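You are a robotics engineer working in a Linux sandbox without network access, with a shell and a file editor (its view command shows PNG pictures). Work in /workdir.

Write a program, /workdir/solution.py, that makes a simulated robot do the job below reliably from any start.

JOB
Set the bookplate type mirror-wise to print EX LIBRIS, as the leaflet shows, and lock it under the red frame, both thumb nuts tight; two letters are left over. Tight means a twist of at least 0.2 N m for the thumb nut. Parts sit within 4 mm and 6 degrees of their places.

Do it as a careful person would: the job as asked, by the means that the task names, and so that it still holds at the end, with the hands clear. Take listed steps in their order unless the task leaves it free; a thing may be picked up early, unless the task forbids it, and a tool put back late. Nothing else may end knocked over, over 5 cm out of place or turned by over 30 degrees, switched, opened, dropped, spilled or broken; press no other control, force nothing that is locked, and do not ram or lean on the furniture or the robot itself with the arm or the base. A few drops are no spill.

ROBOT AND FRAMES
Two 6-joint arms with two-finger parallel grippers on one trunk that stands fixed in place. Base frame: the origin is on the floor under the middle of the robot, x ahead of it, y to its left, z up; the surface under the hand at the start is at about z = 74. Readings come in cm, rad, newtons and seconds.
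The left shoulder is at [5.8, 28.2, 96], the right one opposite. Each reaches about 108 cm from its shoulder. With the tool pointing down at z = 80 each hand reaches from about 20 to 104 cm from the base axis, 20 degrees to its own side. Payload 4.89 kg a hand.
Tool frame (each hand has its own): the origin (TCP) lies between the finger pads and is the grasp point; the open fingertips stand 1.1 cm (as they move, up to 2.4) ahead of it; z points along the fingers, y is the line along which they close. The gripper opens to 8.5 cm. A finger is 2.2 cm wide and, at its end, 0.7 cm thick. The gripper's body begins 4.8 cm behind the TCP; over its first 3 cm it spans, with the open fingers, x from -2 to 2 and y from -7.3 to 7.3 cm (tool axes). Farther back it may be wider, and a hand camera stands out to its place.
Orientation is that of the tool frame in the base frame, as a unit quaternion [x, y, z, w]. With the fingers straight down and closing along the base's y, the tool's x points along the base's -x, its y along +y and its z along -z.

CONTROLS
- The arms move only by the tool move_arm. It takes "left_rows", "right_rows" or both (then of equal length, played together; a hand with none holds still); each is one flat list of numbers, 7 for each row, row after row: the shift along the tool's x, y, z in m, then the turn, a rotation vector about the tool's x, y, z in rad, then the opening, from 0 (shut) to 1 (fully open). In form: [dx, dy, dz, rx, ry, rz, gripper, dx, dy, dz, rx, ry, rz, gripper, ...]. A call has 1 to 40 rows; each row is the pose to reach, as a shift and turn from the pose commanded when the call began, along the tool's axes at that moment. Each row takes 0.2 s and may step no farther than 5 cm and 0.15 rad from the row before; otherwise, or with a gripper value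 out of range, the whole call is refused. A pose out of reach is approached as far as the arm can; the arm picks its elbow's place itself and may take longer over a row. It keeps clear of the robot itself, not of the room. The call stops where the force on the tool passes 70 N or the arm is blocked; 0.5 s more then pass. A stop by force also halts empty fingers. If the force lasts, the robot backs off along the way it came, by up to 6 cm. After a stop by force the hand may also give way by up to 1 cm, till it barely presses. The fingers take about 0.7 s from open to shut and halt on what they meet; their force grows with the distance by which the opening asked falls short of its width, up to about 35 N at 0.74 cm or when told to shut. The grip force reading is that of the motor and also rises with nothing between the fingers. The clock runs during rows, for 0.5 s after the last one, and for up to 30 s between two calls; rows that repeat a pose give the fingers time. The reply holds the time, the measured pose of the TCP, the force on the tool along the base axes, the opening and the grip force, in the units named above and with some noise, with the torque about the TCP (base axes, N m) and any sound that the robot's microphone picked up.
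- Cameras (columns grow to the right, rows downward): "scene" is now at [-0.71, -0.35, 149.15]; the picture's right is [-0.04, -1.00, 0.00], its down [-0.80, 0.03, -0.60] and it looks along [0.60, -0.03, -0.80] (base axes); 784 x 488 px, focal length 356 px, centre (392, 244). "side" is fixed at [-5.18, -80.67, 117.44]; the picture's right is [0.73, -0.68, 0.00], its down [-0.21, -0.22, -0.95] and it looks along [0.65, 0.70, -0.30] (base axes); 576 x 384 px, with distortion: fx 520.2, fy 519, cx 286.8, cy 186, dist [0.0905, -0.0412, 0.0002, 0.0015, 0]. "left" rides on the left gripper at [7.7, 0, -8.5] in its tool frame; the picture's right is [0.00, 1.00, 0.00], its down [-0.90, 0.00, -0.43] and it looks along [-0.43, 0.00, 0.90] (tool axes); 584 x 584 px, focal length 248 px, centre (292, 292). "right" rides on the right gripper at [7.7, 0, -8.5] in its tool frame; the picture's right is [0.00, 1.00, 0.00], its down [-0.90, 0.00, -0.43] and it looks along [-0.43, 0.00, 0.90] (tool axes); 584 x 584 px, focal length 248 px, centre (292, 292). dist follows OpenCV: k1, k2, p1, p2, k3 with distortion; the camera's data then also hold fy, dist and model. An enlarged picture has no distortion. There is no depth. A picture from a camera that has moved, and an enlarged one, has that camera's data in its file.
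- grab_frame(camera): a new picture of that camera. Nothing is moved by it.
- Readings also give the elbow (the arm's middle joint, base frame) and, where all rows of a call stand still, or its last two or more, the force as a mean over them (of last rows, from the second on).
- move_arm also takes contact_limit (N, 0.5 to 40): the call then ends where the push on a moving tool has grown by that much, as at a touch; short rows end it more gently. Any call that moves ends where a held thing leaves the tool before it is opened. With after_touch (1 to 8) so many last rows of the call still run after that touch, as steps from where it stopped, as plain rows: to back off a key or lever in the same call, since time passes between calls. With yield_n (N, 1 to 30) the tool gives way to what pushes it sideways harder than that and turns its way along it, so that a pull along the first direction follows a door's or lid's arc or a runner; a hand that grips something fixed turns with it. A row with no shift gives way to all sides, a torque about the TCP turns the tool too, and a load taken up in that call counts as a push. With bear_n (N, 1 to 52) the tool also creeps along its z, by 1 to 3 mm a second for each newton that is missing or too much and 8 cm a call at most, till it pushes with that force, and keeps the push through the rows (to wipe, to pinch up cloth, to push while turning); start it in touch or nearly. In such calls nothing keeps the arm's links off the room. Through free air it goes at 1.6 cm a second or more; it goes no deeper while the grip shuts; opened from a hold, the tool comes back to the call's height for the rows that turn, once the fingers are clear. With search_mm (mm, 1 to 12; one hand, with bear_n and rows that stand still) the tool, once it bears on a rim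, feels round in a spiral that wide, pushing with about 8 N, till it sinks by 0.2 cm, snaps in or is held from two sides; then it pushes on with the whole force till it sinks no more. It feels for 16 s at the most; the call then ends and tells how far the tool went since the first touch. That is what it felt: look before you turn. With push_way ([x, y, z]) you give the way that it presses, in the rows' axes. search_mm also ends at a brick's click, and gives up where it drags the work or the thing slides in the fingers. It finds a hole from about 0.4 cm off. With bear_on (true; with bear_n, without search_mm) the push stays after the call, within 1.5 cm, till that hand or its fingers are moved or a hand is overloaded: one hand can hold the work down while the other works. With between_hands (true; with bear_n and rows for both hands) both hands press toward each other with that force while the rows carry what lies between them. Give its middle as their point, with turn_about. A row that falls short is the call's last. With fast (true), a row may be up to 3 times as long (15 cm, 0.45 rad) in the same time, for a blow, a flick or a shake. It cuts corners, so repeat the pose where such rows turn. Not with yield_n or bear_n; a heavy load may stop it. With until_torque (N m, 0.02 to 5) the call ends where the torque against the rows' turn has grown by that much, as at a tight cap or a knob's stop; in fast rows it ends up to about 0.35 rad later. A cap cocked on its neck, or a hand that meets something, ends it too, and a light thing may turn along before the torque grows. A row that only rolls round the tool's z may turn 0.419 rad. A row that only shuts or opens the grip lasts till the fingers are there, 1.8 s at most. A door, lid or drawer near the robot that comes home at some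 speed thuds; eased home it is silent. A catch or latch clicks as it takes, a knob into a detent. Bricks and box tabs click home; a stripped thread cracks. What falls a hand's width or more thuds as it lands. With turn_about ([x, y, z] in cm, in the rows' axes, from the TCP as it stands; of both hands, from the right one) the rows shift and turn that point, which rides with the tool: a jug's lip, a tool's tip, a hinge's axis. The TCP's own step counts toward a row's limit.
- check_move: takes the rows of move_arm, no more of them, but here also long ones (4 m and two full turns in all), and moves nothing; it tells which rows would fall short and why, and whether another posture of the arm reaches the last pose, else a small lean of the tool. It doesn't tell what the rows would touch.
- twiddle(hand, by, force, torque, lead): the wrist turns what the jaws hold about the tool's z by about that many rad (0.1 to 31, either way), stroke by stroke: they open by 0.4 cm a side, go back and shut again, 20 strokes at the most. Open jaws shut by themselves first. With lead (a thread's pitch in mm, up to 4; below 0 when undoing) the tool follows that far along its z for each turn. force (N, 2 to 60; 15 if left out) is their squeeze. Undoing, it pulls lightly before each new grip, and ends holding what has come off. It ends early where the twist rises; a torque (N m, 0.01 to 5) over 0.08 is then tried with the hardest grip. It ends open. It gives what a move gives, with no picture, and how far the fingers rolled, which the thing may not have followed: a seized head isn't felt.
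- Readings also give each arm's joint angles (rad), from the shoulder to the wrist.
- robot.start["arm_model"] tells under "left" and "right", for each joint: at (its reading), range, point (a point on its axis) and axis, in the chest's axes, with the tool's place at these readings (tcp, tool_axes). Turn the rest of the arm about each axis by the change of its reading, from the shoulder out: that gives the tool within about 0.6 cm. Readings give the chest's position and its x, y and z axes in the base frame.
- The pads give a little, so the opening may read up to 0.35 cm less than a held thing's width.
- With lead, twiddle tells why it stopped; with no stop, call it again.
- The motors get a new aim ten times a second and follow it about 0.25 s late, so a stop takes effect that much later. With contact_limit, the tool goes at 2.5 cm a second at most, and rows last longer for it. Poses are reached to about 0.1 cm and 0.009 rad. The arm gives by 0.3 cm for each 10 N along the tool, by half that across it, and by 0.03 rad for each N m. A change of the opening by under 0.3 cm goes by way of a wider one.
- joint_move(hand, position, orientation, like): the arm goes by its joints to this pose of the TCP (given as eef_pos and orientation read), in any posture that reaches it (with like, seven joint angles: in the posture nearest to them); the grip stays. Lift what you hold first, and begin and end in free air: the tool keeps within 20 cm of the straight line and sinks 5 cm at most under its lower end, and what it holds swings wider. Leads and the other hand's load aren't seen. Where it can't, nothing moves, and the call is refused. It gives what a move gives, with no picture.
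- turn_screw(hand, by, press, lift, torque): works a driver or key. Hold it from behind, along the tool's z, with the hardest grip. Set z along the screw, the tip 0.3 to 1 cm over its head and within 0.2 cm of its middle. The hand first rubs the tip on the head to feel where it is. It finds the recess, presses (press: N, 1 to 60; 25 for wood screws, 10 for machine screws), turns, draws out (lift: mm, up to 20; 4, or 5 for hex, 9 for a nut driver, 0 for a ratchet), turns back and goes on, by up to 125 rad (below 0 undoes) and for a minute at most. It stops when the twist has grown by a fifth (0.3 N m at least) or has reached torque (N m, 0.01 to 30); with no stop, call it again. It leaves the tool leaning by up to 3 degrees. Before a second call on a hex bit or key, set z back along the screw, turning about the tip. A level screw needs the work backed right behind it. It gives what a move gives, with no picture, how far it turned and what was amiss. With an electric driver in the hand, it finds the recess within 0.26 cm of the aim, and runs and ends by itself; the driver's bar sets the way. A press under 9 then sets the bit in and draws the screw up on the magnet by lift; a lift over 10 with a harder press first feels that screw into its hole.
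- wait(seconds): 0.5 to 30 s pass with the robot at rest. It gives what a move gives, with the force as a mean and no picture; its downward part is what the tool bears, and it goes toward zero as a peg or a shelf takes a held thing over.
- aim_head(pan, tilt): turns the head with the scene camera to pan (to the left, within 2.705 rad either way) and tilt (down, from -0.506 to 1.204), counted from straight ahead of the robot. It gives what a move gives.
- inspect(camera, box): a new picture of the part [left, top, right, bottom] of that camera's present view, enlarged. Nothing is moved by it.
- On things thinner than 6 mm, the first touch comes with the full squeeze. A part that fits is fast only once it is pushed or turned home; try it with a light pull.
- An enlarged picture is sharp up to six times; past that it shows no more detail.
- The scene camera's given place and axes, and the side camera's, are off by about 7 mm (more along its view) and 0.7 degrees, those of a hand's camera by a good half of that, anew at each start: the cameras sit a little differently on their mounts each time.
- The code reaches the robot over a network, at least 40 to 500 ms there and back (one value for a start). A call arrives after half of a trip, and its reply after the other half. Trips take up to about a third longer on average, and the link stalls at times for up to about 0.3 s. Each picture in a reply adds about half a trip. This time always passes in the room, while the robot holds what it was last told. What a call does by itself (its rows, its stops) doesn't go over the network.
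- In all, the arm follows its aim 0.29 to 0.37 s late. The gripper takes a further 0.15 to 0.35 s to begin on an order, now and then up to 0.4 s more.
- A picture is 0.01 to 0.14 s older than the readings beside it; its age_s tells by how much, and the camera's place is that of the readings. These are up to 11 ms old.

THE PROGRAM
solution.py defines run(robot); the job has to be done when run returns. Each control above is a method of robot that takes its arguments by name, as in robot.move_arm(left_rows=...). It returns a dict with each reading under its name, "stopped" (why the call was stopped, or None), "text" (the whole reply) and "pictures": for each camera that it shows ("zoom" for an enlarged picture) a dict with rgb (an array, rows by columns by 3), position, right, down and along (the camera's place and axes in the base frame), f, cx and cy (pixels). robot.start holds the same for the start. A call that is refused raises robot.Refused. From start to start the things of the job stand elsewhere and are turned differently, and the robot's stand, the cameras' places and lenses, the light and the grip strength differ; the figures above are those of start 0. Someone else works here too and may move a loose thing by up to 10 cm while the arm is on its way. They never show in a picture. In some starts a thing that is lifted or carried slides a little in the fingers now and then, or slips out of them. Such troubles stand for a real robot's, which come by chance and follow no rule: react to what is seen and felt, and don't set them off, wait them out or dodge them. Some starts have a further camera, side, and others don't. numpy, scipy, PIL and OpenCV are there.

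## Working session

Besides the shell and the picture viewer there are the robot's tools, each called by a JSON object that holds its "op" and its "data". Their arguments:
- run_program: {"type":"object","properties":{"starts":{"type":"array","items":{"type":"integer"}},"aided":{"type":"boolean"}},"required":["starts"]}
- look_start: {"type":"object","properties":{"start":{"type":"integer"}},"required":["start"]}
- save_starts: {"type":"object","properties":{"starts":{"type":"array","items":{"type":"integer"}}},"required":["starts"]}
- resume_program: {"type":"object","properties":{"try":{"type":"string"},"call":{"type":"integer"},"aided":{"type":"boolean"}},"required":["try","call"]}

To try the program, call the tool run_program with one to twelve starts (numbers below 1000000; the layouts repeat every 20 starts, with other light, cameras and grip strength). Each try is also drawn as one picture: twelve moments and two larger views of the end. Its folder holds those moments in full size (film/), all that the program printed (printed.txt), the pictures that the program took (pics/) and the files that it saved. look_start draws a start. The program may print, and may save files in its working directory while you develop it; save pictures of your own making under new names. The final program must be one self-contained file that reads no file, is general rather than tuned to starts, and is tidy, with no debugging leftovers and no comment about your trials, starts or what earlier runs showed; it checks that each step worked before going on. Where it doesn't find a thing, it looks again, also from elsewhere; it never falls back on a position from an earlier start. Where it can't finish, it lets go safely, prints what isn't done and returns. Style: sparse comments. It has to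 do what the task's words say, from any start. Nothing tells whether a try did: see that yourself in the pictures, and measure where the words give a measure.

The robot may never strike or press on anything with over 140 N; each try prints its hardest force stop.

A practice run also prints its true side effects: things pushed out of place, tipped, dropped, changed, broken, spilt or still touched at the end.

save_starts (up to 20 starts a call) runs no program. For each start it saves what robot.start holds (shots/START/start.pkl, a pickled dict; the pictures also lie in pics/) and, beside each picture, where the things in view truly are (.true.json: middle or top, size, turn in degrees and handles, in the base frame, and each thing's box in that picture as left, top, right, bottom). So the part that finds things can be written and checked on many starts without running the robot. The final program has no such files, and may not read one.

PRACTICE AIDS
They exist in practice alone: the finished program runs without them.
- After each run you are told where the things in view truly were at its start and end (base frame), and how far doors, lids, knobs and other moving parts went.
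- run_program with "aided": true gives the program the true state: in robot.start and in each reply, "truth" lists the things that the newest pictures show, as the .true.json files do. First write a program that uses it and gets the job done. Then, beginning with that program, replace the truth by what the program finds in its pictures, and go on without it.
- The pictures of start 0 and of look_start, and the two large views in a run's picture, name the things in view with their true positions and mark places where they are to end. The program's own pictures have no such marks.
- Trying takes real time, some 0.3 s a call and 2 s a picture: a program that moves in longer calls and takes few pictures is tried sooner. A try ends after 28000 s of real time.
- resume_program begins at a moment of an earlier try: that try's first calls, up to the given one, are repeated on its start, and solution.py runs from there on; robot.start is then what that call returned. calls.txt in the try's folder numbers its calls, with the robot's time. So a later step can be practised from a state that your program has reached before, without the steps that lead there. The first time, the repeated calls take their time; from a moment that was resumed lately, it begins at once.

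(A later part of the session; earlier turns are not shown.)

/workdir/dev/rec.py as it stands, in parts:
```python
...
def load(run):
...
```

```bash
cd /workdir; cat dev/src/5_job.py
```

```text
# ---------------------------------------------------------------- the job

CRUISE = TABLE + 6.6
NUT_TORQUE = 0.3


def require(thing, name):
    if thing is None:
        raise Trouble(f"{name} was not found")
    return thing


class Workshop:
    """What is known of the things on the table, and how the hands find and move them."""

    def __init__(self, robot):
        self.robot, self.arms, self.scene = robot, [Arm(robot, "left"), Arm(robot, "right")], Camera()
        self.bed = self.frame = self.leaflet = self.board = self.rest = None
        self.front, self.back = WORK_AREA[:2]
        self.loose, self.set_count, self.nut_heights = [], 0, {}

    @property
    def frame_laid(self):
        return self.bed is not None and self.bed.kind == "forme"

    def on_bed(self, kind, x, z):
        return Thing(kind, self.bed.T @ pose((x, 0, z)))

    def slot(self, k):
        """Mirror-wise: the line runs from the right-hand end of the channel to the left."""
        x = CHANNEL_END - sum(WIDTH[letter] for letter in LINE[:k]) - WIDTH[LINE[k]] / 2
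        return self.on_bed(LINE[k], x, CHANNEL_FLOOR)

    def goals_for(self, kind):
        """The poses in which the next thing of this kind is to be put on the bed."""
        if kind == "frame":
            return [self.on_bed(kind, 0, BOSS_TOP).T]
        if kind == "nut":
            return [self.on_bed(kind, x, THREAD_START).T @ spin(a)
                    for x in (STUD, -STUD) if x not in self.nut_heights for a in np.arange(12) * PI / 6][:12]
        return [self.slot(k).T for k in range(self.set_count, len(LINE)) if LINE[k] == kind][:1]

    def parts(self, but=None):
        nuts = [self.on_bed("nut", x, z) for x, z in self.nut_heights.items()]
        parts = [*self.loose, *map(self.slot, range(self.set_count)), self.frame, *nuts]
        return [part for part in parts if part and part is not but]

    def room(self, but=None):
        return Room(list(filter(None, [self.bed, self.leaflet, self.board, self.rest])) + self.parts(but), self.back)

    def level_at(self, point):
        """The height of what a thing there would stand on."""
        x, y, _ = np.abs(carry(inv(self.bed.T), point))
        if self.frame_laid and x < 11.4 and y < 2.5:
            return TABLE + FRAME_TOP
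        if x < CHANNEL_END and y < 1.0:
            return TABLE + CHANNEL_FLOOR
        slabs = [(thing.T @ thing.shape.boxes[0][0], thing.shape.boxes[0][1])
                 for thing in (self.board, self.rest, self.bed, self.frame) if thing]
        return max([TABLE] + [T[2, 3] + half[2] for T, half in slabs if (np.abs(carry(inv(T), point)) < half)[:2].all()])

    # ---- moving about

    def travel(self, arm, goal, opening=None):
        """Up, across and down, with a detour if something is in the way."""
        room, opening = self.room(arm.load), arm.width if arm.load else opening or arm.width

        def raised(T, height):
            balls = arm.balls(T, opening, loaded=True)
            return shifted(T, UP * max(height - (balls[:, 2] - balls[:, 3]).min(), 0))

        for detour, height in itertools.product((0, 8, -8, 16, -16, 26), CRUISE + np.array([0, 2.5, 7])):
            first, last = raised(arm.T, height), raised(goal, height)
            corners = [first, shifted(first, (-detour, 0, 0)), shifted(last, (-detour, 0, 0)), last]
            way = [raised(T, height) for A, B in zip(corners, corners[1:]) for T in arm.steps(A, B)]
            if all(room.admits(arm, T, opening, loaded=True, slack=0.3) for T in way[1:]):
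                if not arm.load and abs(opening - arm.width) > 0.2:
                    arm.play(arm.steps(arm.T, first))
                    arm.opening = opening
                stopped = arm.move(first, first, *way, last)
                if not stopped and np.greater(apart(arm.T, goal), (0.3, 0.02)).any():
                    stopped = arm.move(goal)
                if stopped or np.greater(apart(arm.T, goal), (0.6, 0.05)).any():
                    arm.unreached.append(goal)
                    raise Trouble(f"the {arm.name} arm did not get to its place")
                return
        raise Trouble(f"there is no free way for the {arm.name} arm")

    def park(self, arm):
        if apart(arm.T, arm.home)[0] > 2:
            self.travel(arm, arm.home)

    def take_turn(self, arm):
        for other in self.arms:
            if other is not arm:
                self.park(other)
        return arm

    def arm_for(self, thing, goals):
        """The arm that reaches the thing and, if it can be, its goal; the left one for the type, where both do."""
        def stretch(arm):
            return [max(np.hypot(*arm.wrist(np.r_[T[:2, 3], CRUISE + 4], -UP)[2]), 79.5) for T in [thing.T] + goals[:1]]

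        return min(self.arms[::-1] if self.set_count == len(LINE) else self.arms, key=stretch)

    def hover(self, arm, point, roll, height=11, opening=None):
        """Goes to a free pose, rolled about so, from which the hand's camera looks steeply down on the point."""
        room, above, opening = self.room(), np.r_[point[:2], TABLE + height], opening or min(arm.width, 6)
        options = itertools.product(np.arange(-2.5, 2.6, 0.25), (3, 7, 11, 15, 20))
        for turn, offset in sorted(options, key=lambda option: abs(option[0] - roll) + 0.1 * option[1]):
            T = arm.posed(above, -UP, turn) @ pose((offset - EYE[0], 0, 0))
            if room.admits(arm, T, opening):
                return self.travel(arm, T, opening)
        raise Trouble("there is no free place to look from")

    # ---- looking

    def calibrate(self, arm):
        """Finds how the hand's camera sits on its mount, and the bed's exact place, from several views of the bed."""
        room, views = self.room(), []
        for yaw, tilt, distance, aside in ((0, 0.3, 24, 11), (0, 0.3, 24, -11), (1.3, 0.1, 24, 0), (0, -0.3, 26, 0),
                                           (-1.3, 0.1, 24, 0), (0, 0, 19, 0)):
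            sight = pose(-EYE - distance * EYE_AXES[2])
            options = [shifted(spin(yaw * ease) @ pose(turn=(0, tilt - lean, 0)) @ DOWN @ sight,
                               self.bed.centre + (-back, aside, 0))
                       for back in (0, 5, 10) for lean in (0, 0.25) for ease in (1, 0.6)]
            for T in itertools.islice((T for T in options if room.admits(arm, T, 6)), 1):
                self.travel(arm, T, 5)
                views.append(arm.look())
        bed, arm.camera.fix = Thing("bed", self.bed.T), np.eye(4)
        fit([bed], [flat(bed)], views, (3, 2))
        shares = fit([bed], [flat(bed)], views, (1.8, 1.4, 1, 0.6, 0.3, 0.15, 0.1), arm.camera)
        if (shares > 0.6).sum() < 4:
            raise Trouble(f"the {arm.name} camera could not be calibrated on the bed")
        self.bed, arm.camera.calibrated = bed, True

    def scene_views(self):
        """The scene camera's plain view, and a map of the table from enlarged pictures."""
        for arm in self.arms:
            self.park(arm)
        whole = self.robot.grab_frame(camera="scene")["pictures"]["scene"]
        to_pixels, tiles = lens(whole) @ inv(mount_of(whole))[:3], []
        for xs, ys in itertools.product(((23, 61), (57, 100)), ((-62, -15), (-19, 26), (22, 70))):
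            u = np.array(list(itertools.product(xs, ys, (TABLE, TABLE + 4), [1]))) @ to_pixels.T
            u = np.clip(u[:, :2] / u[:, 2:], 0, whole["rgb"].shape[1::-1]).astype(int)
            tiles.append(self.robot.inspect(camera="scene", box=u.min(0).tolist() + u.max(0).tolist())["pictures"]["zoom"])
        table = table_map(self.scene, tiles, 14)
        return view_of(self.scene, whole), table

    def survey(self):
        """Finds everything with the scene camera; the first time, all cameras are calibrated on the bed."""
        whole, view = self.scene_views()
        self.leaflet = require(find_leaflet(whole), "the leaflet")
        view, self.front = view.without([self.leaflet]), find_front_edge(view)
        view.seen[int(view.project((self.front, 0, TABLE))[1]):] = 0
        if not self.scene.calibrated:
            rough = self.bed = require(find_flat("bed", view), "the type bed")
            for arm in self.arms:
                self.calibrate(self.take_turn(arm))
            self.scene.fix = inv(view.mount) @ self.bed.T @ inv(rough.T) @ view.T @ inv(view.turn)
            fit([self.bed], [FIXED], [view], (0.6, 0.4, 0.3, 0.2, 0.1, 0.1), self.scene)
            self.scene.calibrated, self.leaflet = True, find_leaflet(whole) or self.leaflet
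        self.back = self.leaflet.T[0, 3] + 14.5
        self.frame = None if self.frame_laid else find_flat("frame", view, TABLE + BATTEN_TOP)
        self.follow_bed(view)
        bare = view.without(self.parts())
        self.board = follow(self.board, "board", bare)
        self.rest = follow(self.rest, "rest", bare.without([self.board] if self.board else []))
        if self.rest and self.frame and carry(inv(self.rest.T), self.frame.centre)[1] < 0:
            self.rest.T = self.rest.T @ spin(PI)
        self.loose = [thing for thing in self.loose if thing.bottom < self.level_at(thing.centre) + 1.3 and refitted(
            thing, view.cut(thing.centre, 4.5, 14).without(self.parts(thing), thing)).quality > 0.65]
        self.discover(view)

    def follow_bed(self, view):
        """Finds the bed again; which end is which shows by the letters that are set."""
        line = [Thing("face " + slot.kind, inv(self.bed.T) @ slot.T) for slot in map(self.slot, range(self.set_count))]
        bed = require(follow(self.bed, self.bed.kind, view.without(self.parts())), "the type bed")
        if bed is not self.bed:
            self.bed = Thing(bed.kind, max((bed.T, bed.T @ spin(PI)), key=lambda T: sum(
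                agreement(Thing(face.kind, T @ face.T), view)[0] for face in line)))

    def discover(self, view):
        """Adds the blocks and nuts that the view shows and that are not yet known."""
        for colour, middle in ((WOOD, 1.4), (BRASS, 0.8)):
            for pixel in blobs(view.without(self.parts() + [self.leaflet]), colour):
                level = self.level_at(view.ground(pixel, TABLE + middle + 0.8))
                place = view.ground(pixel, level + middle)
                if self.front < place[0] < self.back:
                    thing = recognise(colour, place, level, [view.cut(place, 5, 24).without(self.parts())])
                    new = all(norm(thing.centre - part.centre) > 1.2 for part in self.loose)
                    if new and thing.quality > 0.45 and thing.centre[0] < self.back - 2:
                        self.loose.append(thing)

    def search(self, name):
        """Looks over the table with the hands for a thing that the scene camera does not show."""
        known, had_frame = len(self.loose), self.frame
        for y, x in itertools.product((40, 15, -10, -35), (self.back - 20, self.front + 18)):
            arm = self.take_turn(self.arms[y < 0])
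            self.hover(arm, np.array([x, y]), 1.5 * arm.side, height=20, opening=FULL_OPENING)
            view = arm.look()
            if not (self.frame or self.frame_laid):
                self.frame = find_flat("frame", view.without([self.leaflet]), TABLE + 1)
            self.discover(view)
            if len(self.loose) > known or self.frame is not had_frame:
                return
        raise Trouble(f"{name} was not found")

    def examine(self, arm, thing, views):
        """Takes one more view of a thing and corrects what is known of it and of what lies near; returns the quality."""
        view = arm.look(thing.centre, thing.shape.radius + 5)
        views.append(view.without(self.parts(thing), thing))
        if thing.kind == "frame":
            thing.T = frame_pose(thing, views)
        else:
            level, sight = self.level_at(thing.centre), np.linspace(thing.centre, view.T[:3, 3], 40)
            if level < TABLE + 1 and Room([self.bed], self.back).distances(sight).min() < 0.45:
                views[-1] = views[-1].without([self.bed])
            found = recognise(thing.shape.colours[0], thing.centre, level, views, thing)
            thing.kind, thing.T, thing.scores = found.kind, found.T, found.scores
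            view = view.cut(thing.centre, 8, 20)
            for other in filter(None, [*self.loose, self.board, self.rest]):
                if other is not thing and norm(other.centre - thing.centre) < other.shape.radius + 5:
                    fit([other], [0.1 * flat(other)], [view.without(self.parts(other), other)], (0.6, 0.4, 0.2))
        first, *later = [view.cut(thing.centre, thing.shape.radius + 1.5, 24) for view in views]
        return min(judged(thing, [view]).quality for view in [first] + [v for v in later if agreement(thing, v)[1] > 2.5])

    def visit(self, thing):
        """Goes to look closely at a thing; returns the arm and its views."""
        goals = self.goals_for(thing.kind)
        arm, views = self.take_turn(self.arm_for(thing, goals)), []
        plan = self.straight_plan(arm, thing, goals)
        roll, height = arm.roll(plan[0].tool) if plan else 0, 16 if thing.kind == "frame" else 11
        for turn in (roll, roll - np.copysign(1.5, roll)):
            self.hover(arm, thing.centre, turn, height)
            quality = self.examine(arm, thing, views)
            if not 0.3 < quality < 0.78:
                break
        if quality < 0.5:
            self.forget(thing)
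        return arm, views

    def forget(self, thing):
        self.loose = [other for other in self.loose if other is not thing]
        raise Trouble("a part is not where it was")

    # ---- handling

    def clear_spots(self, arm, thing):
        """Places on the bare table, near the thing and the bed, where there is room to put it down."""
        room = self.room(thing)
        spots = np.array([(x, y, TABLE + 0.5) for x in np.arange(max(self.front + 10, 38), self.back - 20, 2.5)
                          for y in np.arange(-35, 36, 2.5)])
        space = room.distances(spots)
        cost = (norm(spots - thing.centre, axis=1) + norm(spots - self.bed.centre, axis=1) + 1000 * (space < 5)
                + 8 * np.maximum(thing.shape.radius + 10 - space, 0) + 2 * np.maximum(-arm.side * spots[:, 1], 0))
        return [spots[k] for k in np.argsort(cost)[:40:5] if space[k] > 5]

    def straight_plan(self, arm, thing, goals):
        return setting_grip(arm, thing, goals, self.room(thing), Room([self.leaflet], self.back))

    def turning_plan(self, arm, thing):
        grip = turning_grip(arm, thing, self.clear_spots(arm, thing), self.room(thing), stances(thing.kind))
        return grip and (grip, None)

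    def move_away(self, thing):
        arm, views = self.visit(thing)
        self.pick(arm, thing, [], views)

    def make_room(self, thing):
        """Moves away the nearest neighbour that can be gripped; the letters that are left over stay where they are."""
        for other in sorted(self.loose, key=lambda other: norm(other.centre - thing.centre)):
            near = other is not thing and norm(other.centre - thing.centre) < thing.shape.radius + 4
< truncated lines 274-307 >
...ntre, load.shape.radius + 1.3).cut(load.centre, 1.3 * load.shape.radius + 1, 36)
        view = view.without(self.parts(load), load)
        closing = np.abs(arm.hold[1, :3]) > 0.7
        freedom = np.r_[np.where(closing, 0.05, (play, play, 0.5)), np.where(closing, 0.3, 0.006)]
        guesses = [Thing(load.kind, shifted(load.T, -sag * UP)) for sag in (0, 0.5, 1)]
        for guess in guesses:
            fit([guess], [freedom], [view], (0.9, 0.6, 0.4, 0.25, 0.15, 0.1))
        best = max(guesses, key=lambda guess: judged(guess, [view]).quality - 0.03 * norm(guess.centre - load.centre))
        if best.quality < 0.5:
            raise Trouble("the part in the fingers cannot be made out")
        load.T, load.quality, arm.hold = best.T, best.quality, inv(arm.T) @ best.T

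    def landing(self, arm, spots, gap=0.3):
        """Where to put the held thing: upright if the hand can turn it so, and ready for the next grip."""
        kind, room, goals = arm.load.kind, self.room(arm.load), self.goals_for(arm.load.kind)

        def ready(T):
            thing = Thing(kind, shifted(T @ arm.hold, -gap * UP))
            taker = self.arm_for(thing, goals)
            if thing.tilt > 0.1:
                return turning_grip(taker, thing, spots, room, stances(kind)[:1 if thing.tilt < 3 else -1])
            return not goals or setting_grip(taker, thing, goals, room, Room([self.leaflet], self.back))

        for _, face in stances(kind):
            poses = list(itertools.islice(landings(arm, kind, arm.hold, arm.width, face, spots, room, gap), 48))
            if poses:
                return next(filter(ready, poses), poses[0])
        raise Trouble("there is no room to put a part down")

    def put_aside(self, arm):
        """Puts the held thing down on the bare table."""
        spots = self.clear_spots(arm, arm.load)
        for measure in (True, False):
            goal = self.landing(arm, spots)
            if apart(arm.T, goal)[0] > 3.5 or apart(arm.T, goal)[1] > 0.3:
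                self.travel(arm, shifted(goal, 2.5 * UP))
            if measure:
                with contextlib.suppress(Trouble):
                    self.regard_load(arm, play=0.5)
        if arm.press(shifted(goal, 0.3 * UP), 4, 0.4, 0.3):
            arm.press(shifted(goal, -0.45 * UP), 3, 0.1, 0.35)
        arm.release()
        arm.move(backed(arm.T, APPROACH))


class Job(Workshop):
    """The steps of the leaflet."""

    def __init__(self, robot):
        super().__init__(robot)
        self.tight, self.surveyed, self.reviewed = set(), False, False

    def check_bed(self, arm):
        """Follows the bed with the hand's camera; returns the view."""
        view = arm.look()
        bed, bare = Thing(self.bed.kind, self.bed.T), view.without(self.parts())
        fit([bed], [0.2 * flat(bed)], [bare], (0.8, 0.4, 0.2, 0.12))
        if judged(bed, [bare]).quality < 0.5:
            raise Trouble("the bed is not where it was")
        self.bed = bed
        return view

    def check_line(self, arm):
        """Checks the letters, a doubtful one also from close by; from a faulty one on they count as loose again."""
        slots = [self.slot(k) for k in range(self.set_count)]
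        first, last = slots[0].centre, slots[-1].centre
        view = arm.look((first + last) / 2, norm(last - first) / 2 + 3)
        for k, slot in enumerate(slots):
            if looks_wrong(slot, view):
                self.hover(arm, slot.centre, arm.roll(arm.T), height=12)
                if looks_wrong(slot, arm.look(slot.centre, 3.5)):
                    for block in slots[k:]:
                        block.scores = {letter: -2.0 * (letter != block.kind) for letter in WIDTH}
                    self.loose, self.set_count = self.loose + slots[k:], k
                    if self.frame_laid:
                        self.bed, self.frame = Thing("bed", self.bed.T), self.on_bed("frame", 0, BOSS_TOP)
                    raise Trouble(f"letter {k + 1} of the line is not in its place")

    def frame_over_bed(self):
        outline = carry(inv(self.bed.T) @ self.frame.T, self.frame.shape.points)
        return (np.abs(outline[:, :2]) < (13, 5)).all(1).any()

    def review_line(self):
        arm = self.take_turn(self.arm_for(self.bed, []))
        crosswise = min((arm.roll(self.bed.T @ spin(a) @ DOWN) for a in (PI / 2, -PI / 2)), key=abs)
        self.hover(arm, self.bed.centre, crosswise, height=14)
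        self.check_bed(arm)
        self.check_line(arm)
        self.reviewed = True

    def bring(self, arm, place, aside):
        """Carries the load to beside its place, where it shows well; returns the tool pose that puts it in place."""
        above = shifted(self.bed.T @ place, UP * (CRUISE - TABLE - place[2, 3]))
        aside *= -np.sign(self.bed.T[0, 1])
        self.travel(arm, shifted(above, aside * self.bed.T[:3, 1]) @ inv(arm.hold))
        self.regard_load(arm, play=0.06 if arm.load.kind != "frame" else 0.3)
        self.check_bed(arm)
        seat = self.bed.T @ place @ inv(arm.hold)
        if not self.room(arm.load).admits(arm, seat, arm.width, slack=0.25):
            raise Trouble("a part has slid too far in the fingers")
        return seat

    def block_for(self, letter):
        """The block that has this letter when each block is given a different one of those that are left."""
        blocks, letters = [thing for thing in self.loose if thing.kind != "nut"], LINE[self.set_count:] + SPARE
        table = np.reshape([block.scores[x] + block.quality - 0.3 * (block.tilt > 0.5)
                            for block in blocks for x in letters], (-1, len(letters)))
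        chosen = [blocks[i] for i, j in zip(*linear_sum_assignment(table, maximize=True)) if letters[j] == letter]
        return min(chosen, key=lambda block: (block.kind != letter, block.tilt > 0.5, block.centre[1]), default=None)

    def strays(self):
        """Loose things that lie on the bed, from the free end of the channel on."""
        places = [(carry(inv(self.bed.T), thing.centre), thing) for thing in self.loose]
        return [thing for (x, y, _), thing in sorted(places, key=lambda p: p[0][0]) if abs(x) < 12 and abs(y) < 3.8]

    def clear_bed(self):
        thing = self.strays()[0]
        arm, views = self.visit(thing)
        if thing in self.strays():
            self.pick(arm, thing, [], views)

    def set_block(self):
        slot = self.slot(self.set_count)
        block = self.block_for(slot.kind)
        if block:
            arm, views = self.visit(block)
            if self.block_for(slot.kind) is not block:
                return
        if not block or block.tilt < 0.6 and block.scores[slot.kind] < -0.5:
            return self.search(f"the block {slot.kind}")
        if self.pick(arm, block, [slot.T] if block.kind == slot.kind else [], views) is None:
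            return
        if not any(self.insert(arm, inv(self.bed.T) @ self.slot(self.set_count).T) for _ in range(4)):
            raise Trouble(f"the block {slot.kind} does not go into the channel")
        self.loose.remove(arm.release())
        self.set_count += 1
        self.reviewed = self.set_count < len(LINE)
        self.travel(arm, shifted(arm.T, 6 * UP))
        self.check_bed(arm)
        self.check_line(arm)

    def insert(self, arm, place):
        """Lowers the held block into the channel and slides it home; the last one is slid home first."""
        seat = self.bring(arm, place, aside=4.5)
        along, across, depth = self.bed.T[:3, 0], self.bed.T[:3, 1], BED_TOP - CHANNEL_FLOOR + 0.25
        mouth = shifted(seat, depth * UP - 0.45 * along)
        arm.move(shifted(mouth, 3 * UP))
        if arm.feel(mouth, 6) > 0.3:
            return False
        arm.align(mouth)

        def to_go(way):
            return way @ (seat - arm.T)[:3, 3]

        def slide_home():
            arm.press(shifted(arm.T, along * (to_go(along) + 0.3)), 5, 0.05, 0.38)
            return to_go(along) < 0.27

        def sink():
            if abs(to_go(across)) > 0.08:
                arm.align(shifted(arm.T, across * to_go(across)))
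            arm.feel(shifted(arm.T, UP * to_go(UP)), 12, 0.12)
            for _ in range(6):
                if to_go(-UP) > 0.2:
                    arm.give_way(across)
            return to_go(-UP) < 0.25

        if slide_home() and sink() if self.set_count == len(LINE) - 1 else sink() and slide_home():
            return True
        # A block that still pressed on its neighbour would lift it out.
        arm.align(mouth)
        return False

    def lower_onto_stud(self, arm, place, tolerance, aside=0.0):
        seat = self.bring(arm, place, aside)
        mouth = shifted(seat, UP * (STUD_TOP + 0.3 - place[2, 3]))
        arm.move(shifted(mouth, UP))
        if not arm.press(mouth, 6, 0.4, 0.3):
            return False
        arm.align(mouth)
        if not arm.press(shifted(seat, -0.2 * UP), 5, 0.15, 0.2 + tolerance):
            arm.play([arm.T] * 2, bear_n=6, search_mm=3)
            arm.feel(shifted(arm.T, UP * ((seat - arm.T)[2, 3] - 0.2)), 8, step=0.15)
        return (arm.T - seat)[2, 3] < tolerance

    def lay_frame(self):
        if not self.frame:
            return self.search("the frame")
        arm, views = self.visit(self.frame)
        if not self.frame_sits(views[-1]):
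            if self.pick(arm, self.frame, self.goals_for("frame"), views) is None:
                self.reviewed = False
                return
            if not any(self.lower_onto_stud(arm, pose((0, 0, BOSS_TOP)), 0.4, aside=5) for _ in range(3)):
                raise Trouble("the frame does not go onto the studs")
            arm.release()
            self.travel(arm, shifted(arm.T, 8 * UP))
            if not self.frame_sits(arm.look()):
                raise Trouble("the frame does not sit on its bosses")
        self.bed, self.frame, self.reviewed = Thing("forme", self.bed.T), None, False

    def frame_sits(self, view):
        frame, holes = self.on_bed("frame", 0, BOSS_TOP), np.array([(STUD, 0, 0), (-STUD, 0, 0)])
        seat = frame.T
        fit([frame], [FREE * (1, 1, 0.3, 0.03, 0.1, 1)], [view], (1.2, 0.8, 0.5, 0.3, 0.15))
        off = np.abs(carry(inv(seat) @ frame.T, holes) - holes)
        return (off < (0.6, 0.4, 1.1)).all() and judged(frame, [view]).quality > 0.7 and frame.score > 25

    def start_nut(self):
        x = next(x for x in (STUD, -STUD) if x not in self.nut_heights)
        nuts = [thing for thing in self.loose if thing.kind == "nut"]
        if not nuts:
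            return self.search("a thumb nut")
        nut = min(nuts, key=lambda nut: norm(nut.centre - self.bed.centre))
        arm, views = self.visit(nut)
        goal = self.pick(arm, nut, self.goals_for("nut"), views)
        if goal is None:
            return
        place = pose((x, 0, THREAD_START), (0, 0, heading(inv(self.bed.T) @ goal)))
        if not any(self.lower_onto_stud(arm, place, 0.15) for _ in range(3)):
            raise Trouble("a thumb nut does not go onto its stud")
        self.loose.remove(arm.release())
        self.nut_heights[x] = THREAD_START

    def tighten_nut(self):
        x = next(x for x in self.nut_heights if x not in self.tight)
        nut = self.on_bed("nut", x, self.nut_heights[x])
        arm = self.take_turn(self.arm_for(nut, []))
        position = carry(self.bed.T, (x, 0, FRAME_TOP + 0.62 + fingertip(2.7)))
        if norm((arm.T[:3, 3] - position)[:2]) > 0.4:
            self.travel(arm, arm.posed(position + APPROACH * UP, -UP, 0), 3.8)
        if not arm.press(arm.posed(position, -UP, arm.roll(arm.T)), 5, 0.4, 0.3):
            raise Trouble("the fingers met something at a thumb nut")
        for _ in range(6):
            arm.align(arm.posed(position, -UP, arm.roll(arm.T)))
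            reply = self.robot.twiddle(hand=arm.name, by=31, torque=NUT_TORQUE, lead=1)
            arm.read(reply)
            arm.opening = arm.width
            if reply["stopped"]:
                break
        self.nut_heights[x] = FRAME_TOP
        self.travel(arm, shifted(arm.T, 6 * UP))
        view = self.check_bed(arm)
        nut = self.on_bed("nut", x, FRAME_TOP)
        part = view.cut(nut.centre, 3.5, 24)
        fit([nut], [np.r_[0.03, 0.03, 1, FIXED[3:]]], [part], (0.8, 0.5, 0.3, 0.15))
        self.nut_heights[x] = nut.bottom - TABLE
        if judged(nut, [part]).quality < 0.45:
            del self.nut_heights[x]
            raise Trouble("a thumb nut is not on its stud")
        if "torque" not in (reply["stopped"] or "") or self.nut_heights[x] > FRAME_TOP + 0.25:
            raise Trouble("a thumb nut is not down and tight")
        self.tight.add(x)

    def step(self):
        holding = [arm for arm in self.arms if arm.load]
        covered = self.frame and self.frame_over_bed()
        line_shows = self.set_count and not self.nut_heights and (self.frame_laid or self.frame and not covered)
        if holding:
            self.put_aside(holding[0])
        elif not self.surveyed:
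            self.survey()
            self.surveyed, self.reviewed = True, False
        elif covered and self.set_count < len(LINE):
            self.move_away(self.frame)
            self.surveyed = False
        elif self.strays() and not self.frame_laid:
            self.clear_bed()
        elif line_shows and not self.reviewed:
            self.review_line()
        elif self.set_count < len(LINE):
            self.set_block()
        elif not self.frame_laid:
            self.lay_frame()
        elif len(self.tight) < len(self.nut_heights):
            self.tighten_nut()
        else:
            self.start_nut()

    def left_to_do(self):
        items = ((self.set_count < len(LINE), f"letters {LINE[self.set_count:]} are not set"),
                 (not self.frame_laid, "the frame is not on"),
                 (len(self.tight) < 2, f"{2 - len(self.tight)} thumb nut(s) not tight"))
        return [text for open_item, text in items if open_item]

    def withdraw(self):
        for arm in self.arms:
            with contextlib.suppress(Trouble, self.robot.Refused):
                if arm.load:
                    self.put_aside(arm)
            with contextlib.suppress(Trouble, self.robot.Refused):
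                if arm.load:
                    arm.feel(shifted(arm.T, UP * (TABLE - arm.load.bottom)), 4)
                    arm.release()
            with contextlib.suppress(Trouble, self.robot.Refused):
                self.park(arm)


def run(robot):
    job, troubles = Job(robot), 0
    for _ in range(100):
        if not job.left_to_do() or troubles > 12:
            break
        try:
            job.step()
        except (Trouble, robot.Refused) as trouble:
            print(f"Looking again: {trouble}")
            job.surveyed, troubles = False, troubles + 1
    job.withdraw()
    print("Not done: " + "; ".join(job.left_to_do()) if job.left_to_do() else "The forme is set and locked.")
```

```bash
cd /workdir; cat dev/src/4_plan.py; cat dev/src/9_dev.py; cat dev/preset.py; cat dev/build.sh
```

```text
# ---------------------------------------------------------------- planning

Grip = collections.namedtuple("Grip", "tool width opening thing")


class Room:
    """What the hand must keep clear of: the table, the things on it and the back of the table."""

    def __init__(self, things, back):
        boxes = [(thing.T @ T, half) for thing in things for T, half in thing.shape.boxes]
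        boxes.append(box(back, back + 40, -100, 100, TABLE, TABLE + 24))
        self.frames, self.halves = np.array([inv(T) for T, _ in boxes]), np.array([half for _, half in boxes])

    def distances(self, points):
        local = points @ self.frames[:, :3, :3].transpose(0, 2, 1) + self.frames[:, None, :3, 3]
        return norm(np.maximum(np.abs(local) - self.halves[:, None], 0), axis=2).min(0)

    def admits(self, arm, T, opening, loaded=False, slack=0.0):
        balls = arm.balls(T, opening, loaded)
        return ((balls[:, 2] - balls[:, 3] > TABLE - slack).all() and arm.reaches(T, slack)
                and (self.distances(balls[:, :3]) > np.maximum(balls[:, 3] - slack, 0)).all())

    def opening_for(self, arm, T, width):
        """An opening with which the hand can come in along its fingers and shut on that width, or None."""
        for opening in (width + 1.3, width + 0.8) if self.admits(arm, T, width) else ():
            if all(self.admits(arm, backed(T, distance), opening) for distance in (0, 1.5, APPROACH)):
                return opening


APPROACH = 3.5


def backed(T, distance):
    return T @ pose((0, 0, -distance))


def lean_of(T):
    return np.arccos(np.clip(-T[2, 2], -1, 1))


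def pinch(tips, closing, approach, width):
    """The tool pose that has the fingertips at a point."""
    T = pose(np.subtract(tips, fingertip(width) * approach))
    T[:3, :3] = np.c_[np.cross(closing, approach), closing, approach]
    return T


def symmetries(kind):
    count = 24 if kind == "nut" else 2 if kind == "frame" or kind in SYMMETRIC else 1
    return [spin(2 * PI * k / count) for k in range(count)]


def roll_cost(arm, T):
    return 0.1 * arm.roll(T) ** 2


def setting_grip(arm, thing, goals, room, room_at_goal):
    """A grip from above with which the thing can go straight to one of the goals, and that goal; or None."""
    if thing.kind == "nut":
        width, tips = 2.7, [(0, 0, 0.72)]
    elif thing.kind == "frame":
        width, tips = 5.0, [(x, 0, z) for x in (0, -2, 2) for z in (-0.4, 0.15)]
    else:
        # The fingers are wider than a block and must not touch its neighbour in the line.
        width, tips = 2.6, [(WIDTH[thing.kind] / 2 - 1.32, 0, 0.95)]
    options = []
    for turn, (rank, point), sign in itertools.product(symmetries(thing.kind), enumerate(tips), (1, -1)):
        G = pinch(point, np.array([0, sign, 0]), -UP, width)
        T = thing.T @ turn @ G
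        for goal in goals if lean_of(T) < 0.7 else ():
            cost = rank + roll_cost(arm, T) + roll_cost(arm, goal @ G) + 0.02 * abs(arm.roll(T) - arm.roll(arm.T))
            options.append((cost, T, thing.T @ turn, goal, G))
    for _, T, turned, goal, G in sorted(options, key=lambda option: option[0]):
        opening = room.opening_for(arm, T, width)
        if opening and all(room_at_goal.admits(arm, backed(goal @ G, d), width + 1.1) for d in (0, 5)):
            return Grip(T, width, opening, turned), goal


def stances(kind):
    """The ways in which a thing can be put down, with what each costs; upright is the one wanted."""
    others = [(5, face) for face in (ON_SIDE, inv(ON_SIDE), ON_END, inv(ON_END))] + [(10, DOWN)]
    return [(0, np.eye(4))] + others * (kind != "frame")


def landings(arm, kind, hold, width, face, spots, room, gap=0.0):
    """Tool poses that have a held thing on that face just over one of the spots."""
    hand = hand_balls(round(width, 1))
    for spot in spots:
        first = resting(kind, face, spot, TABLE + gap).T @ inv(hold)
        if lean_of(first) > 1.05 or (carry(first, hand[:, :3])[:, 2] - hand[:, 3]).min() < TABLE:
            return
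        poses = [pose(spot, a * UP) @ shifted(first, -spot) for a in np.arange(0, 2 * PI, PI / 8)]
        poses.sort(key=lambda T: roll_cost(arm, T) + 0.05 * abs(arm.roll(T) - arm.roll(arm.T)))
        outline = carry(hold, SHAPES[kind].points[::3])
        yield from (T for T in poses if room.distances(carry(T, outline)).min() > 2 and room.opening_for(arm, T, width))


def handles(kind):
    """Boxes by which a thing can be held, each with the axis along which the fingers close and a cost."""
    if kind == "nut":
        return [(box(-0.35, 0.35, -1.38, 1.38, 0.5, 1.5), 1, 0), (box(-0.6, 0.6, -0.6, 0.6, 0, 1.5), 2, 1)]
    if kind == "frame":
        return [(box(x - 1.1, x + 1.1, *span, 0, 0.6), 1, cost + 0.15 * abs(x)) for x in (0, -3, 3, -6, 6)
                for span, cost in (((-2.5, 2.5), 0), ((1.1, 2.5), 0.6), ((-2.5, -1.1), 0.6))]
    w = WIDTH[kind] / 2
    return [(box(-w, w, -1.3, 1.3, 0, 1.9), 1, 0), (box(-w, w, -1.1, 1.1, 0, 2.7), 0, 0.3),
            (box(0.3 - w, w - 0.3, -0.8, 0.8, 0, 2.9), 2, 1)]


def pinches(thing, wanted):
    """Ways to hold a thing that keep the fingers off the table, as it lies and in one of the wanted stances."""
    offsets = np.array(list(itertools.product(np.arange(-0.9, 1.25, 0.15), np.arange(-1.2, 1.3, 0.3))))
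    on_rim = thing.kind == "nut" and abs(thing.T[2, 2]) < 0.7
    turns = symmetries("nut")[:12] if thing.kind == "nut" else [np.eye(4)]
    for turn, ((middle, half), axis, extra) in itertools.product(turns, handles(thing.kind)):
        turned, closing = thing.T @ turn, np.eye(3)[axis]
        if abs(turned[2, axis]) > (0.14 if on_rim else 0.82 if thing.kind == "frame" else 0.6):
            continue
        face = np.array(list(itertools.product(*(np.linspace(-h, h, 9) if k != axis else [0] for k, h in enumerate(half)))))
        steepest = unit(turned[2, axis] * closing - turned[2, :3])
        for tilt in np.radians([0, -20, 20, -35, 35, -40, 40, -45, 45, -50, 50, -55, 55]):
            approach = carry(pose(turn=tilt * closing), steepest)
            sideways = np.cross(closing, approach)
            tips = middle[:3, 3] + offsets @ [approach, sideways]
            covered = ((face @ approach < offsets[:, :1]) & (np.abs(face @ sideways - offsets[:, 1:]) < 1.1)).mean(1)
            costs = extra + 0.1 * np.abs(offsets[:, 1]) - 1.5 * covered + 10 * np.maximum(0.35 - covered, 0)
            for price, stance in wanted:
                ups = np.array([turned[2, :3], stance[2, :3]]).T
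                leans = np.arccos(np.clip(-approach @ ups, -1, 1))
                height = (tips @ ups - 1.1 * np.abs(sideways @ ups) - (thing.shape.corners @ ups).min(0)).min(1)
                for k in np.flatnonzero((covered > 0.2) & (height > 0.11) & (leans.max() < 1)):
                    yield (price + costs[k] + leans @ leans, turned, tips[k], closing, approach, 2 * half[axis], stance)


def turning_grip(arm, thing, spots, room, wanted):
    """The grip with which the thing is best put down in the clear in one of the wanted stances, or None."""
    best, limit = None, np.inf
    for cost, turned, tips, closing, approach, width, stance in sorted(pinches(thing, wanted), key=lambda p: p[0]):
        if cost >= limit:
            break
        for G in (pinch(tips, closing, approach, width), pinch(tips, -closing, approach, width)):
            T = turned @ G
            total = cost + 0.5 * roll_cost(arm, T)
            opening = total < limit and room.opening_for(arm, T, width)
            if opening and next(landings(arm, thing.kind, inv(G), width, stance, spots, room), None) is not None:
                best, limit = Grip(T, width, opening, turned), total
    return best



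# ---- dev only
import pickle as _pickle, time as _time, traceback as _tb
np.set_printoptions(suppress=True, precision=2, linewidth=200)
_LOG = open("dev.txt", "w"); _REC = []; _ST = {"t": 0, "depth": 0, "job": None, "truth": None, "pic": 0}
def note(*a):
    _LOG.write("%4.0f %s%s\n" % (_ST["t"], " " * _ST["depth"], " ".join(str(x) for x in a))); _LOG.flush()
def _d(x):
    if isinstance(x, Thing): return "%s@%s tilt%.0f yaw%.1f q%.2f" % (x.kind, x.centre, np.degrees(x.tilt), np.degrees(heading(x.T)), x.quality)
    if isinstance(x, Arm): return x.name[0]
    if isinstance(x, np.ndarray) and x.shape == (4, 4): return "T%s" % x[:3, 3]
    if isinstance(x, (float, np.floating)): return "%.2f" % x
    if isinstance(x, (bool, np.bool_, int, str)): return str(x)
    return ""
class _Proxy:
    def __init__(s, r): s._r = r; s.start = r.start; s.Refused = r.Refused; s.n = 0
    def __getattr__(s, name):
        def call(**k):
            s.n += 1
            try: r = getattr(s._r, name)(**k)
            except s.Refused as e: note("REFUSED", name, e); raise
            _ST["t"] = r.get("t", _ST["t"]); _ST["last"] = r; _ST["n"] = s.n
            if r.get("truth"): _ST["truth"] = r["truth"]
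            rec = {x: r[x] for x in r if x not in ("pictures",)}
            rec["pictures"] = {c: {**p, "rgb": cv2.imencode(".png", p["rgb"])[1]} for c, p in (r.get("pictures") or {}).items()}
            _REC.append((name, k, rec))
            if name == "twiddle" or "search_mm" in k: note(name, r["stopped"], r.get("fingers rolled"), [r[h + "_eef_pos"] for h in ("right",)], r["right_joint angles"][-1], r["text"][-250:].replace("\n", "|") if "search_mm" in k else "")
            elif r.get("stopped") and "contact_limit" not in k: note("STOP", name, r["stopped"])
            return r
        return call
def _trace(cls, name, after=None, before=False):
    f = getattr(cls, name)
    def g(self, *a, **k):
        if before: note(">", name, "#%d" % _ST.get("n", 0), *[_d(x) for x in a])
        _ST["depth"] += 1
        try: r = f(self, *a, **k)
        except Trouble as e:
            if name == "step": note("TROUBLE", e)
            raise
        finally: _ST["depth"] -= 1
        if after: after(self, r, *a)
        return r
    setattr(cls, name, g)
def _err(t):
    T = [x for x in _ST["truth"] or [] if any(w in x["name"] for w in (("bed",) if t.kind in ("bed", "forme") else ("locking",) if t.kind == "frame" else ("block", "nut")))]
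    if not T: return ""
    x = min(T, key=lambda x: norm(np.array(x["centre"]) - t.centre))
    return "| true %s err%s tilt%s yaw%s" % (x["name"].replace("letter ", "")[:6], t.centre - x["centre"], x["tilt"], x["yaw"])
_trace(Job, "step")
_trace(Arm, "give_way", lambda s, r, way: note("give_way", s.T[:3, 3], "across %.2f F %.1f" % (way @ s.T[:3, 3], way @ s.force), s.force))
for _n in ("survey", "search", "set_block", "lay_frame", "start_nut", "tighten_nut", "clear_bed", "review_line", "put_aside", "pick"): _trace(Job, _n, before=True)
_trace(Job, "survey", lambda s, r: note("found", " ".join("%s(%d,%d,%d|%.2f)" % (t.kind, *t.centre[:2], np.degrees(t.tilt), t.quality) for t in [s.bed, s.frame, s.board, s.rest, *s.loose] if t), "front", s.front, "back %.1f" % s.back))
_trace(Job, "calibrate", lambda s, r, arm: note("cal", arm.name, arm.camera.fix[:3, 3], turn_of(arm.camera.fix) * 57.3, _d(s.bed), _err(s.bed)))
_trace(Job, "examine", lambda s, r, arm, t, v: note("exam%d" % len(v), "#%d" % _ST["n"], "%.2f" % r, _d(t), _err(t)))
def _hold(s, r, arm):
    D = inv(_ST["hold"]) @ arm.hold; note("hold", "#%d" % _ST["n"], D[:3, 3], turn_of(D) * 57.3, "w", arm.width, "q%.2f" % arm.load.quality, _err(arm.load))
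_trace(Job, "regard_load", _hold)
_f = Job.regard_load
def _rl(s, arm, **k): _ST["hold"] = arm.hold; return _f(s, arm, **k)
Job.regard_load = _rl
_judged = judged
def judged(thing, views):
    r = _judged(thing, views); job = _ST["job"]
    if _ST.get("chk") is not None and thing.kind.startswith("face"):
        D = min((inv(job.slot(k).T) @ thing.T for k in range(job.set_count)), key=lambda D: norm(D[:3, 3]))
        _ST["chk"].append("%s%+.2f%+.2f%+.0f|%.2f" % (thing.kind[-1], D[0, 3], D[1, 3], heading(D) * 57.3, r.quality))
    elif _ST.get("chk") is not None:
        D = inv(job.bed.T) @ thing.T; _ST["chk"].append("%s%s%s|%.2f" % (thing.kind, D[:3, 3], turn_of(D) * 57.3, r.quality))
    return r
def _checked(name):
    f = getattr(Job, name)
    def g(s, *a):
        _ST["chk"] = []
        try: return f(s, *a)
        finally: note(name, "#%d" % _ST["n"], *_ST["chk"]); _ST["chk"] = None
    setattr(Job, name, g)
_checked("check_bed"); _checked("check_line")
_trace(Job, "tighten_nut", lambda s, r: note("nuts", s.nut_heights))
_trace(Arm, "feel", lambda s, r, goal, force, *a: note("feel%d" % force, "short %.2f" % r, (s.T - goal)[:3, 3], "F", _ST["last"][s.name + "_force"], "stop" if _ST["last"]["stopped"] else ""))
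_trace(Arm, "align", lambda s, r, goal: note("align", (s.T - goal)[:3, 3], "%.2f" % (57.3 * apart(s.T, goal)[1])))
_init = Job.__init__
def _i(s, r): _init(s, r); _ST["job"] = s
Job.__init__ = _i
_run = run
def run(robot):
    t0 = _time.time()
    try: _run(_Proxy(robot))
    except Exception: note(_tb.format_exc()); print(_tb.format_exc()[-600:])
    finally:
        _pickle.dump(({k: v for k, v in robot.start.items()}, _REC), open("rec.pkl", "wb")); print("t", _ST["t"], "real", round(_time.time() - t0))
# usage: preset.py RUN 'python code run before the job (job, arm r, robot)' STOP_AFTER_FRAME
import sys; sys.path.insert(0,'/workdir/dev')
from rec import *
import os
run=sys.argv[1]; cache=f'/tmp/preset_{run}.pkl'
if not os.path.exists(cache):
    st,R=pickle.load(open(f'/workdir/runs/{run}/rec.pkl','rb'))
    class Rep:
        start=st; Refused=KeyError; i=0
        def __getattr__(s,name):
            def call(**k):
                n,kk,r=R[s.i]; s.i+=1; assert n==name,(n,name,s.i)
                return {**r,'pictures':{c:{**p,'rgb':cv2.imdecode(p['rgb'],1)} for c,p in r['pictures'].items()}}
            return call
    job=S.Job(Rep()); job.survey()
    pickle.dump(([(c.fix,c.white) for c in (job.scene,job.arms[0].camera,job.arms[1].camera)],job.bed.T),open(cache,'wb'))
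cams,bed=pickle.load(open(cache,'rb'))
open('/workdir/solution.py','a').write(f'''
_init2 = Job.__init__
def _i2(job, robot):
    _init2(job, robot)
    for c, (f, w) in zip((job.scene, job.arms[0].camera, job.arms[1].camera), {[(f.tolist(),w.tolist()) for f,w in cams]}):
        c.fix, c.white, c.calibrated = np.array(f), np.array(w), True
    job.bed, job.set_count = Thing("bed", np.array({bed.tolist()})), 9
    job.back = 90; job.leaflet = Thing("leaflet", shifted(spin(-PI/2) @ LEAN, (95, 0, 74)))
    r = job.arms[1]; r.opening = 0
    {sys.argv[2]}
Job.__init__ = _i2
if {sys.argv[3]}: Job.left_to_do = lambda s: [] if s.frame_laid else ["frame"]
''')
#!/bin/sh
cd /workdir
cat dev/src/[1-5]_*.py > dev/final.py
if [ "$1" = final ]; then cp dev/final.py solution.py; else cat dev/final.py dev/src/9_dev.py > solution.py; fi
python -m pyflakes dev/final.py 2>/dev/null; python -m py_compile solution.py; wc -l dev/final.py
```

```bash
cd /workdir; export OMP_NUM_THREADS=1; python - <<'E'
import pickle, numpy as np
st,R=pickle.load(open('runs/020_start107/rec.pkl','rb'))
print(st['text'][:1500])
for n,k,r in R[:3]+R[-3:]:
    print('-----',n,{a:(np.round(np.reshape(b,(-1,7))[[0,1,-1]],3) if 'rows' in a else b) for a,b in k.items()}, [len(b)//7 for a,b in k.items() if 'rows' in a])
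    print(r['text'][:900])
E
```

```text
t: 696.8
left_eef_pos: [81.45, -8.92, 89.87]
left_orientation: [0.869, 0.495, 0.002, 0.007]
left_force: [-0.6, -0.3, -0.2]
left_moment: [0.02, 0.01, -0.02]
left_grip_width: 3.66
left_grasp_force: 0.1
left_joint angles: [0.445, 1.34, 0.0, 0.019, 1.374, 1.567, -1.662]
left_elbow: [43.08, 23.51, 106.0]
right_eef_pos: [73.72, -14.04, 82.95]
right_orientation: [0.162, 0.987, 0.005, 0.002]
right_force: [-0.7, -0.1, -0.6]
right_moment: [0.03, -0.01, -0.01]
right_grip_width: 5.0
right_grasp_force: 36.3
right_joint angles: [0.204, 0.733, 0.0, 1.389, 2.128, 1.562, 0.529]
right_elbow: [33.57, -35.67, 127.48]
right hand out of reach, approached as far as the arm can: row 15 (row 15: the arm would meet the other arm; short by 1.7 cm and 0.122 rad)
right joints allow a turn about the tool's z of: [2.443, -3.491]
chest position: [0.01, 0.01, 96.01]
chest axes: [[1.0, 0.0001, 0.0], [-0.0001, 1.0, 0.0], [0.0, 0.0, 1.0]]
head pan, tilt: [-0.047, 0.833]
----- move_arm {'left_rows': array([[ 0.   ,  0.   , -0.   ,  0.   ,  0.   , -0.   ,  1.   ],
       [ 0.   ,  0.   , -0.   ,  0.   ,  0.   , -0.   ,  1.   ],
       [ 0.282, -0.528, -0.184,  0.007,  0.011, -1.506,  1.   ]])} [22]
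t: 699.3
left_eef_pos: [81.45, -8.93, 89.87]
left_orientation: [0.869, 0.495, 0.002, 0.007]
left_force: [-1.0, 0.4, 0.0]
left_moment: [0.02, -0.01, 0.01]
left_grip_width: 8.52
left_grasp_force: 0.1
left_joint angles: [0.445, 1.34, 0.0, 0.019, 1.374, 1.567, -1.662]
left_elbow: [43.08, 23.51, 106.0]
left hand out of reach, approached as far as the arm can: row 4 (row 4: the arm would meet the other arm; short by 3.3 cm and 0.052 rad)
right_eef_pos: [73.71, -14.06, 82.95]
right_orientation: [0.162, 0.987, 0.005, 0.001]
right_force: [0.1, 0.0, -1.3]
right_moment: [-0.01, 0.0, -0.02]
right_grip_width: 5.0
right_grasp_force: 36.4
right_joint angles: [0.204, 0.733, 0.0, 1.389, 2.128, 1.562, 0.529]
right_elbow: [33.57, -35.67, 127.48]
left joints allow a turn about the tool's z of: [0.0, -2.443]
chest position: [0.01, 0.01, 96.01]
chest axes: [[1.0, 0.0, 0.0], [0.0, 1.0, 0.0], [0.0, 0.0, 1.0]]
h
----- move_arm {'left_rows': array([[ 0.   ,  0.   ,  0.   , -0.   , -0.   , -0.   ,  1.   ],
       [ 0.   ,  0.   ,  0.   , -0.   , -0.   , -0.   ,  1.   ],
       [ 0.282, -0.528, -0.184,  0.007,  0.011, -1.506,  1.   ]])} [22]
t: 701.2
left_eef_pos: [81.45, -8.93, 89.87]
left_orientation: [0.869, 0.495, 0.002, 0.007]
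left_force: [-0.4, -0.5, 0.0]
left_moment: [-0.01, 0.02, -0.03]
left_grip_width: 8.52
left_grasp_force: 0.0
left_joint angles: [0.445, 1.34, 0.0, 0.019, 1.374, 1.567, -1.662]
left_elbow: [43.08, 23.51, 106.0]
left hand out of reach, approached as far as the arm can: row 4 (row 4: the arm would meet the other arm; short by 3.3 cm and 0.052 rad)
right_eef_pos: [73.71, -14.06, 82.95]
right_orientation: [0.162, 0.987, 0.005, 0.001]
right_force: [-0.5, -0.9, -1.5]
right_moment: [-0.01, 0.0, -0.04]
right_grip_width: 5.0
right_grasp_force: 36.7
right_joint angles: [0.204, 0.733, 0.0, 1.389, 2.128, 1.562, 0.529]
right_elbow: [33.57, -35.67, 127.48]
left joints allow a turn about the tool's z of: [0.0, -2.443]
chest position: [0.01, 0.01, 96.01]
chest axes: [[1.0, 0.0, 0.0], [0.0, 1.0, 0.0], [0.0, 0.0, 1.0
----- move_arm {'left_rows': array([[ 0.   ,  0.   ,  0.   , -0.   , -0.   , -0.   ,  1.   ],
       [ 0.   ,  0.   ,  0.   , -0.   , -0.   , -0.   ,  1.   ],
       [ 0.282, -0.528, -0.184,  0.007,  0.011, -1.506,  1.   ]])} [22]
t: 703.1
left_eef_pos: [81.45, -8.93, 89.87]
left_orientation: [0.869, 0.495, 0.002, 0.007]
left_force: [0.3, -0.6, 0.2]
left_moment: [0.03, 0.0, 0.0]
left_grip_width: 8.52
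left_grasp_force: 0.1
left_joint angles: [0.445, 1.34, 0.0, 0.019, 1.374, 1.567, -1.662]
left_elbow: [43.08, 23.51, 106.0]
left hand out of reach, approached as far as the arm can: row 4 (row 4: the arm would meet the other arm; short by 3.2 cm and 0.052 rad)
right_eef_pos: [73.71, -14.06, 82.95]
right_orientation: [0.162, 0.987, 0.005, 0.001]
right_force: [-0.3, -0.4, -1.5]
right_moment: [0.0, 0.02, -0.03]
right_grip_width: 5.0
right_grasp_force: 37.0
right_joint angles: [0.204, 0.733, 0.0, 1.389, 2.128, 1.562, 0.529]
right_elbow: [33.57, -35.67, 127.48]
left joints allow a turn about the tool's z of: [0.0, -2.443]
chest position: [0.01, 0.01, 96.01]
chest axes: [[1.0, 0.0, 0.0], [0.0, 1.0, 0.0], [0.0, 0.0, 1.0]]
hea
----- move_arm {'left_rows': array([[ 0.   ,  0.   ,  0.   , -0.   , -0.   , -0.   ,  1.   ],
       [ 0.   ,  0.   ,  0.   , -0.   , -0.   , -0.   ,  1.   ],
       [ 0.282, -0.528, -0.184,  0.007,  0.011, -1.506,  1.   ]])} [22]
t: 722.0
left_eef_pos: [81.45, -8.93, 89.87]
left_orientation: [0.869, 0.495, 0.002, 0.007]
left_force: [-0.7, -0.5, 0.2]
left_moment: [0.0, 0.03, 0.02]
left_grip_width: 8.52
left_grasp_force: 0.1
left_joint angles: [0.445, 1.34, 0.0, 0.019, 1.374, 1.567, -1.662]
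left_elbow: [43.08, 23.51, 106.0]
left hand out of reach, approached as far as the arm can: row 4 (row 4: the arm would meet the other arm; short by 3.3 cm and 0.052 rad)
right_eef_pos: [73.71, -14.06, 82.95]
right_orientation: [0.162, 0.987, 0.005, 0.001]
right_force: [-0.1, 0.0, -2.0]
right_moment: [0.0, 0.01, 0.03]
right_grip_width: 5.0
right_grasp_force: 36.8
right_joint angles: [0.204, 0.733, 0.0, 1.389, 2.128, 1.562, 0.529]
right_elbow: [33.57, -35.67, 127.48]
left joints allow a turn about the tool's z of: [0.0, -2.443]
chest position: [0.01, 0.01, 96.01]
chest axes: [[1.0, 0.0, 0.0], [0.0, 1.0, 0.0], [0.0, 0.0, 1.0]]
hea
----- move_arm {'left_rows': array([[ 0.   ,  0.   ,  0.   , -0.   , -0.   , -0.   ,  1.   ],
       [ 0.   ,  0.   ,  0.   , -0.   , -0.   , -0.   ,  1.   ],
       [ 0.282, -0.528, -0.184,  0.007,  0.011, -1.506,  1.   ]])} [22]
t: 723.8
left_eef_pos: [81.45, -8.93, 89.87]
left_orientation: [0.869, 0.495, 0.002, 0.007]
left_force: [0.0, 0.7, 1.1]
left_moment: [0.0, -0.03, 0.0]
left_grip_width: 8.52
left_grasp_force: 0.0
left_joint angles: [0.445, 1.34, 0.0, 0.019, 1.374, 1.567, -1.662]
left_elbow: [43.08, 23.51, 106.0]
left hand out of reach, approached as far as the arm can: row 4 (row 4: the arm would meet the other arm; short by 3.3 cm and 0.052 rad)
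right_eef_pos: [73.71, -14.06, 82.95]
right_orientation: [0.162, 0.987, 0.005, 0.001]
right_force: [0.9, 0.0, -1.6]
right_moment: [0.0, 0.02, -0.01]
right_grip_width: 5.0
right_grasp_force: 36.5
right_joint angles: [0.204, 0.733, 0.0, 1.389, 2.128, 1.562, 0.529]
right_elbow: [33.57, -35.67, 127.48]
left joints allow a turn about the tool's z of: [0.0, -2.443]
chest position: [0.01, 0.01, 96.01]
chest axes: [[1.0, 0.0, 0.0], [0.0, 1.0, 0.0], [0.0, 0.0, 1.0]]
head 
----- move_arm {'right_rows': array([[ 0.   , -0.   ,  0.   , -0.   ,  0.   ,  0.   ,  0.   ],
       [ 0.   , -0.   ,  0.   , -0.   ,  0.   ,  0.   ,  0.   ],
       [ 0.166, -0.496, -0.296,  0.01 ,  0.004, -0.325,  0.   ]])} [22]
t: 726.0
left_eef_pos: [81.34, -9.07, 89.83]
left_orientation: [0.869, 0.494, 0.001, 0.006]
left_force: [-1.7, -0.4, -0.8]
left_moment: [0.12, -0.09, 0.01]
left_grip_width: 8.52
left_grasp_force: 0.1
left_joint angles: [0.445, 1.339, 0.0, 0.026, 1.375, 1.566, -1.662]
left_elbow: [43.22, 23.58, 105.64]
right_eef_pos: [70.25, -18.76, 86.27]
right_orientation: [0.12, 0.993, 0.007, 0.004]
right_force: [-0.7, -0.5, 0.8]
right_moment: [0.11, -0.05, -0.02]
right_grip_width: 0.01
right_grasp_force: 2.0
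right_joint angles: [0.147, 0.592, 0.0, 1.543, 2.145, 1.56, 0.387]
right_elbow: [29.13, -37.96, 131.49]
right joints allow a turn about the tool's z of: [2.618, -3.316]
chest position: [-0.09, -0.08, 96.0]
chest axes: [[1.0, -0.0004, 0.0009], [0.0004, 1.0, 0.0009], [-0.0009, -0.0009, 1.0]]
head pan, tilt: [-0.047, 0.833]
stopped in row 7 (right hand): the held thing left the tool; the commanded po
```

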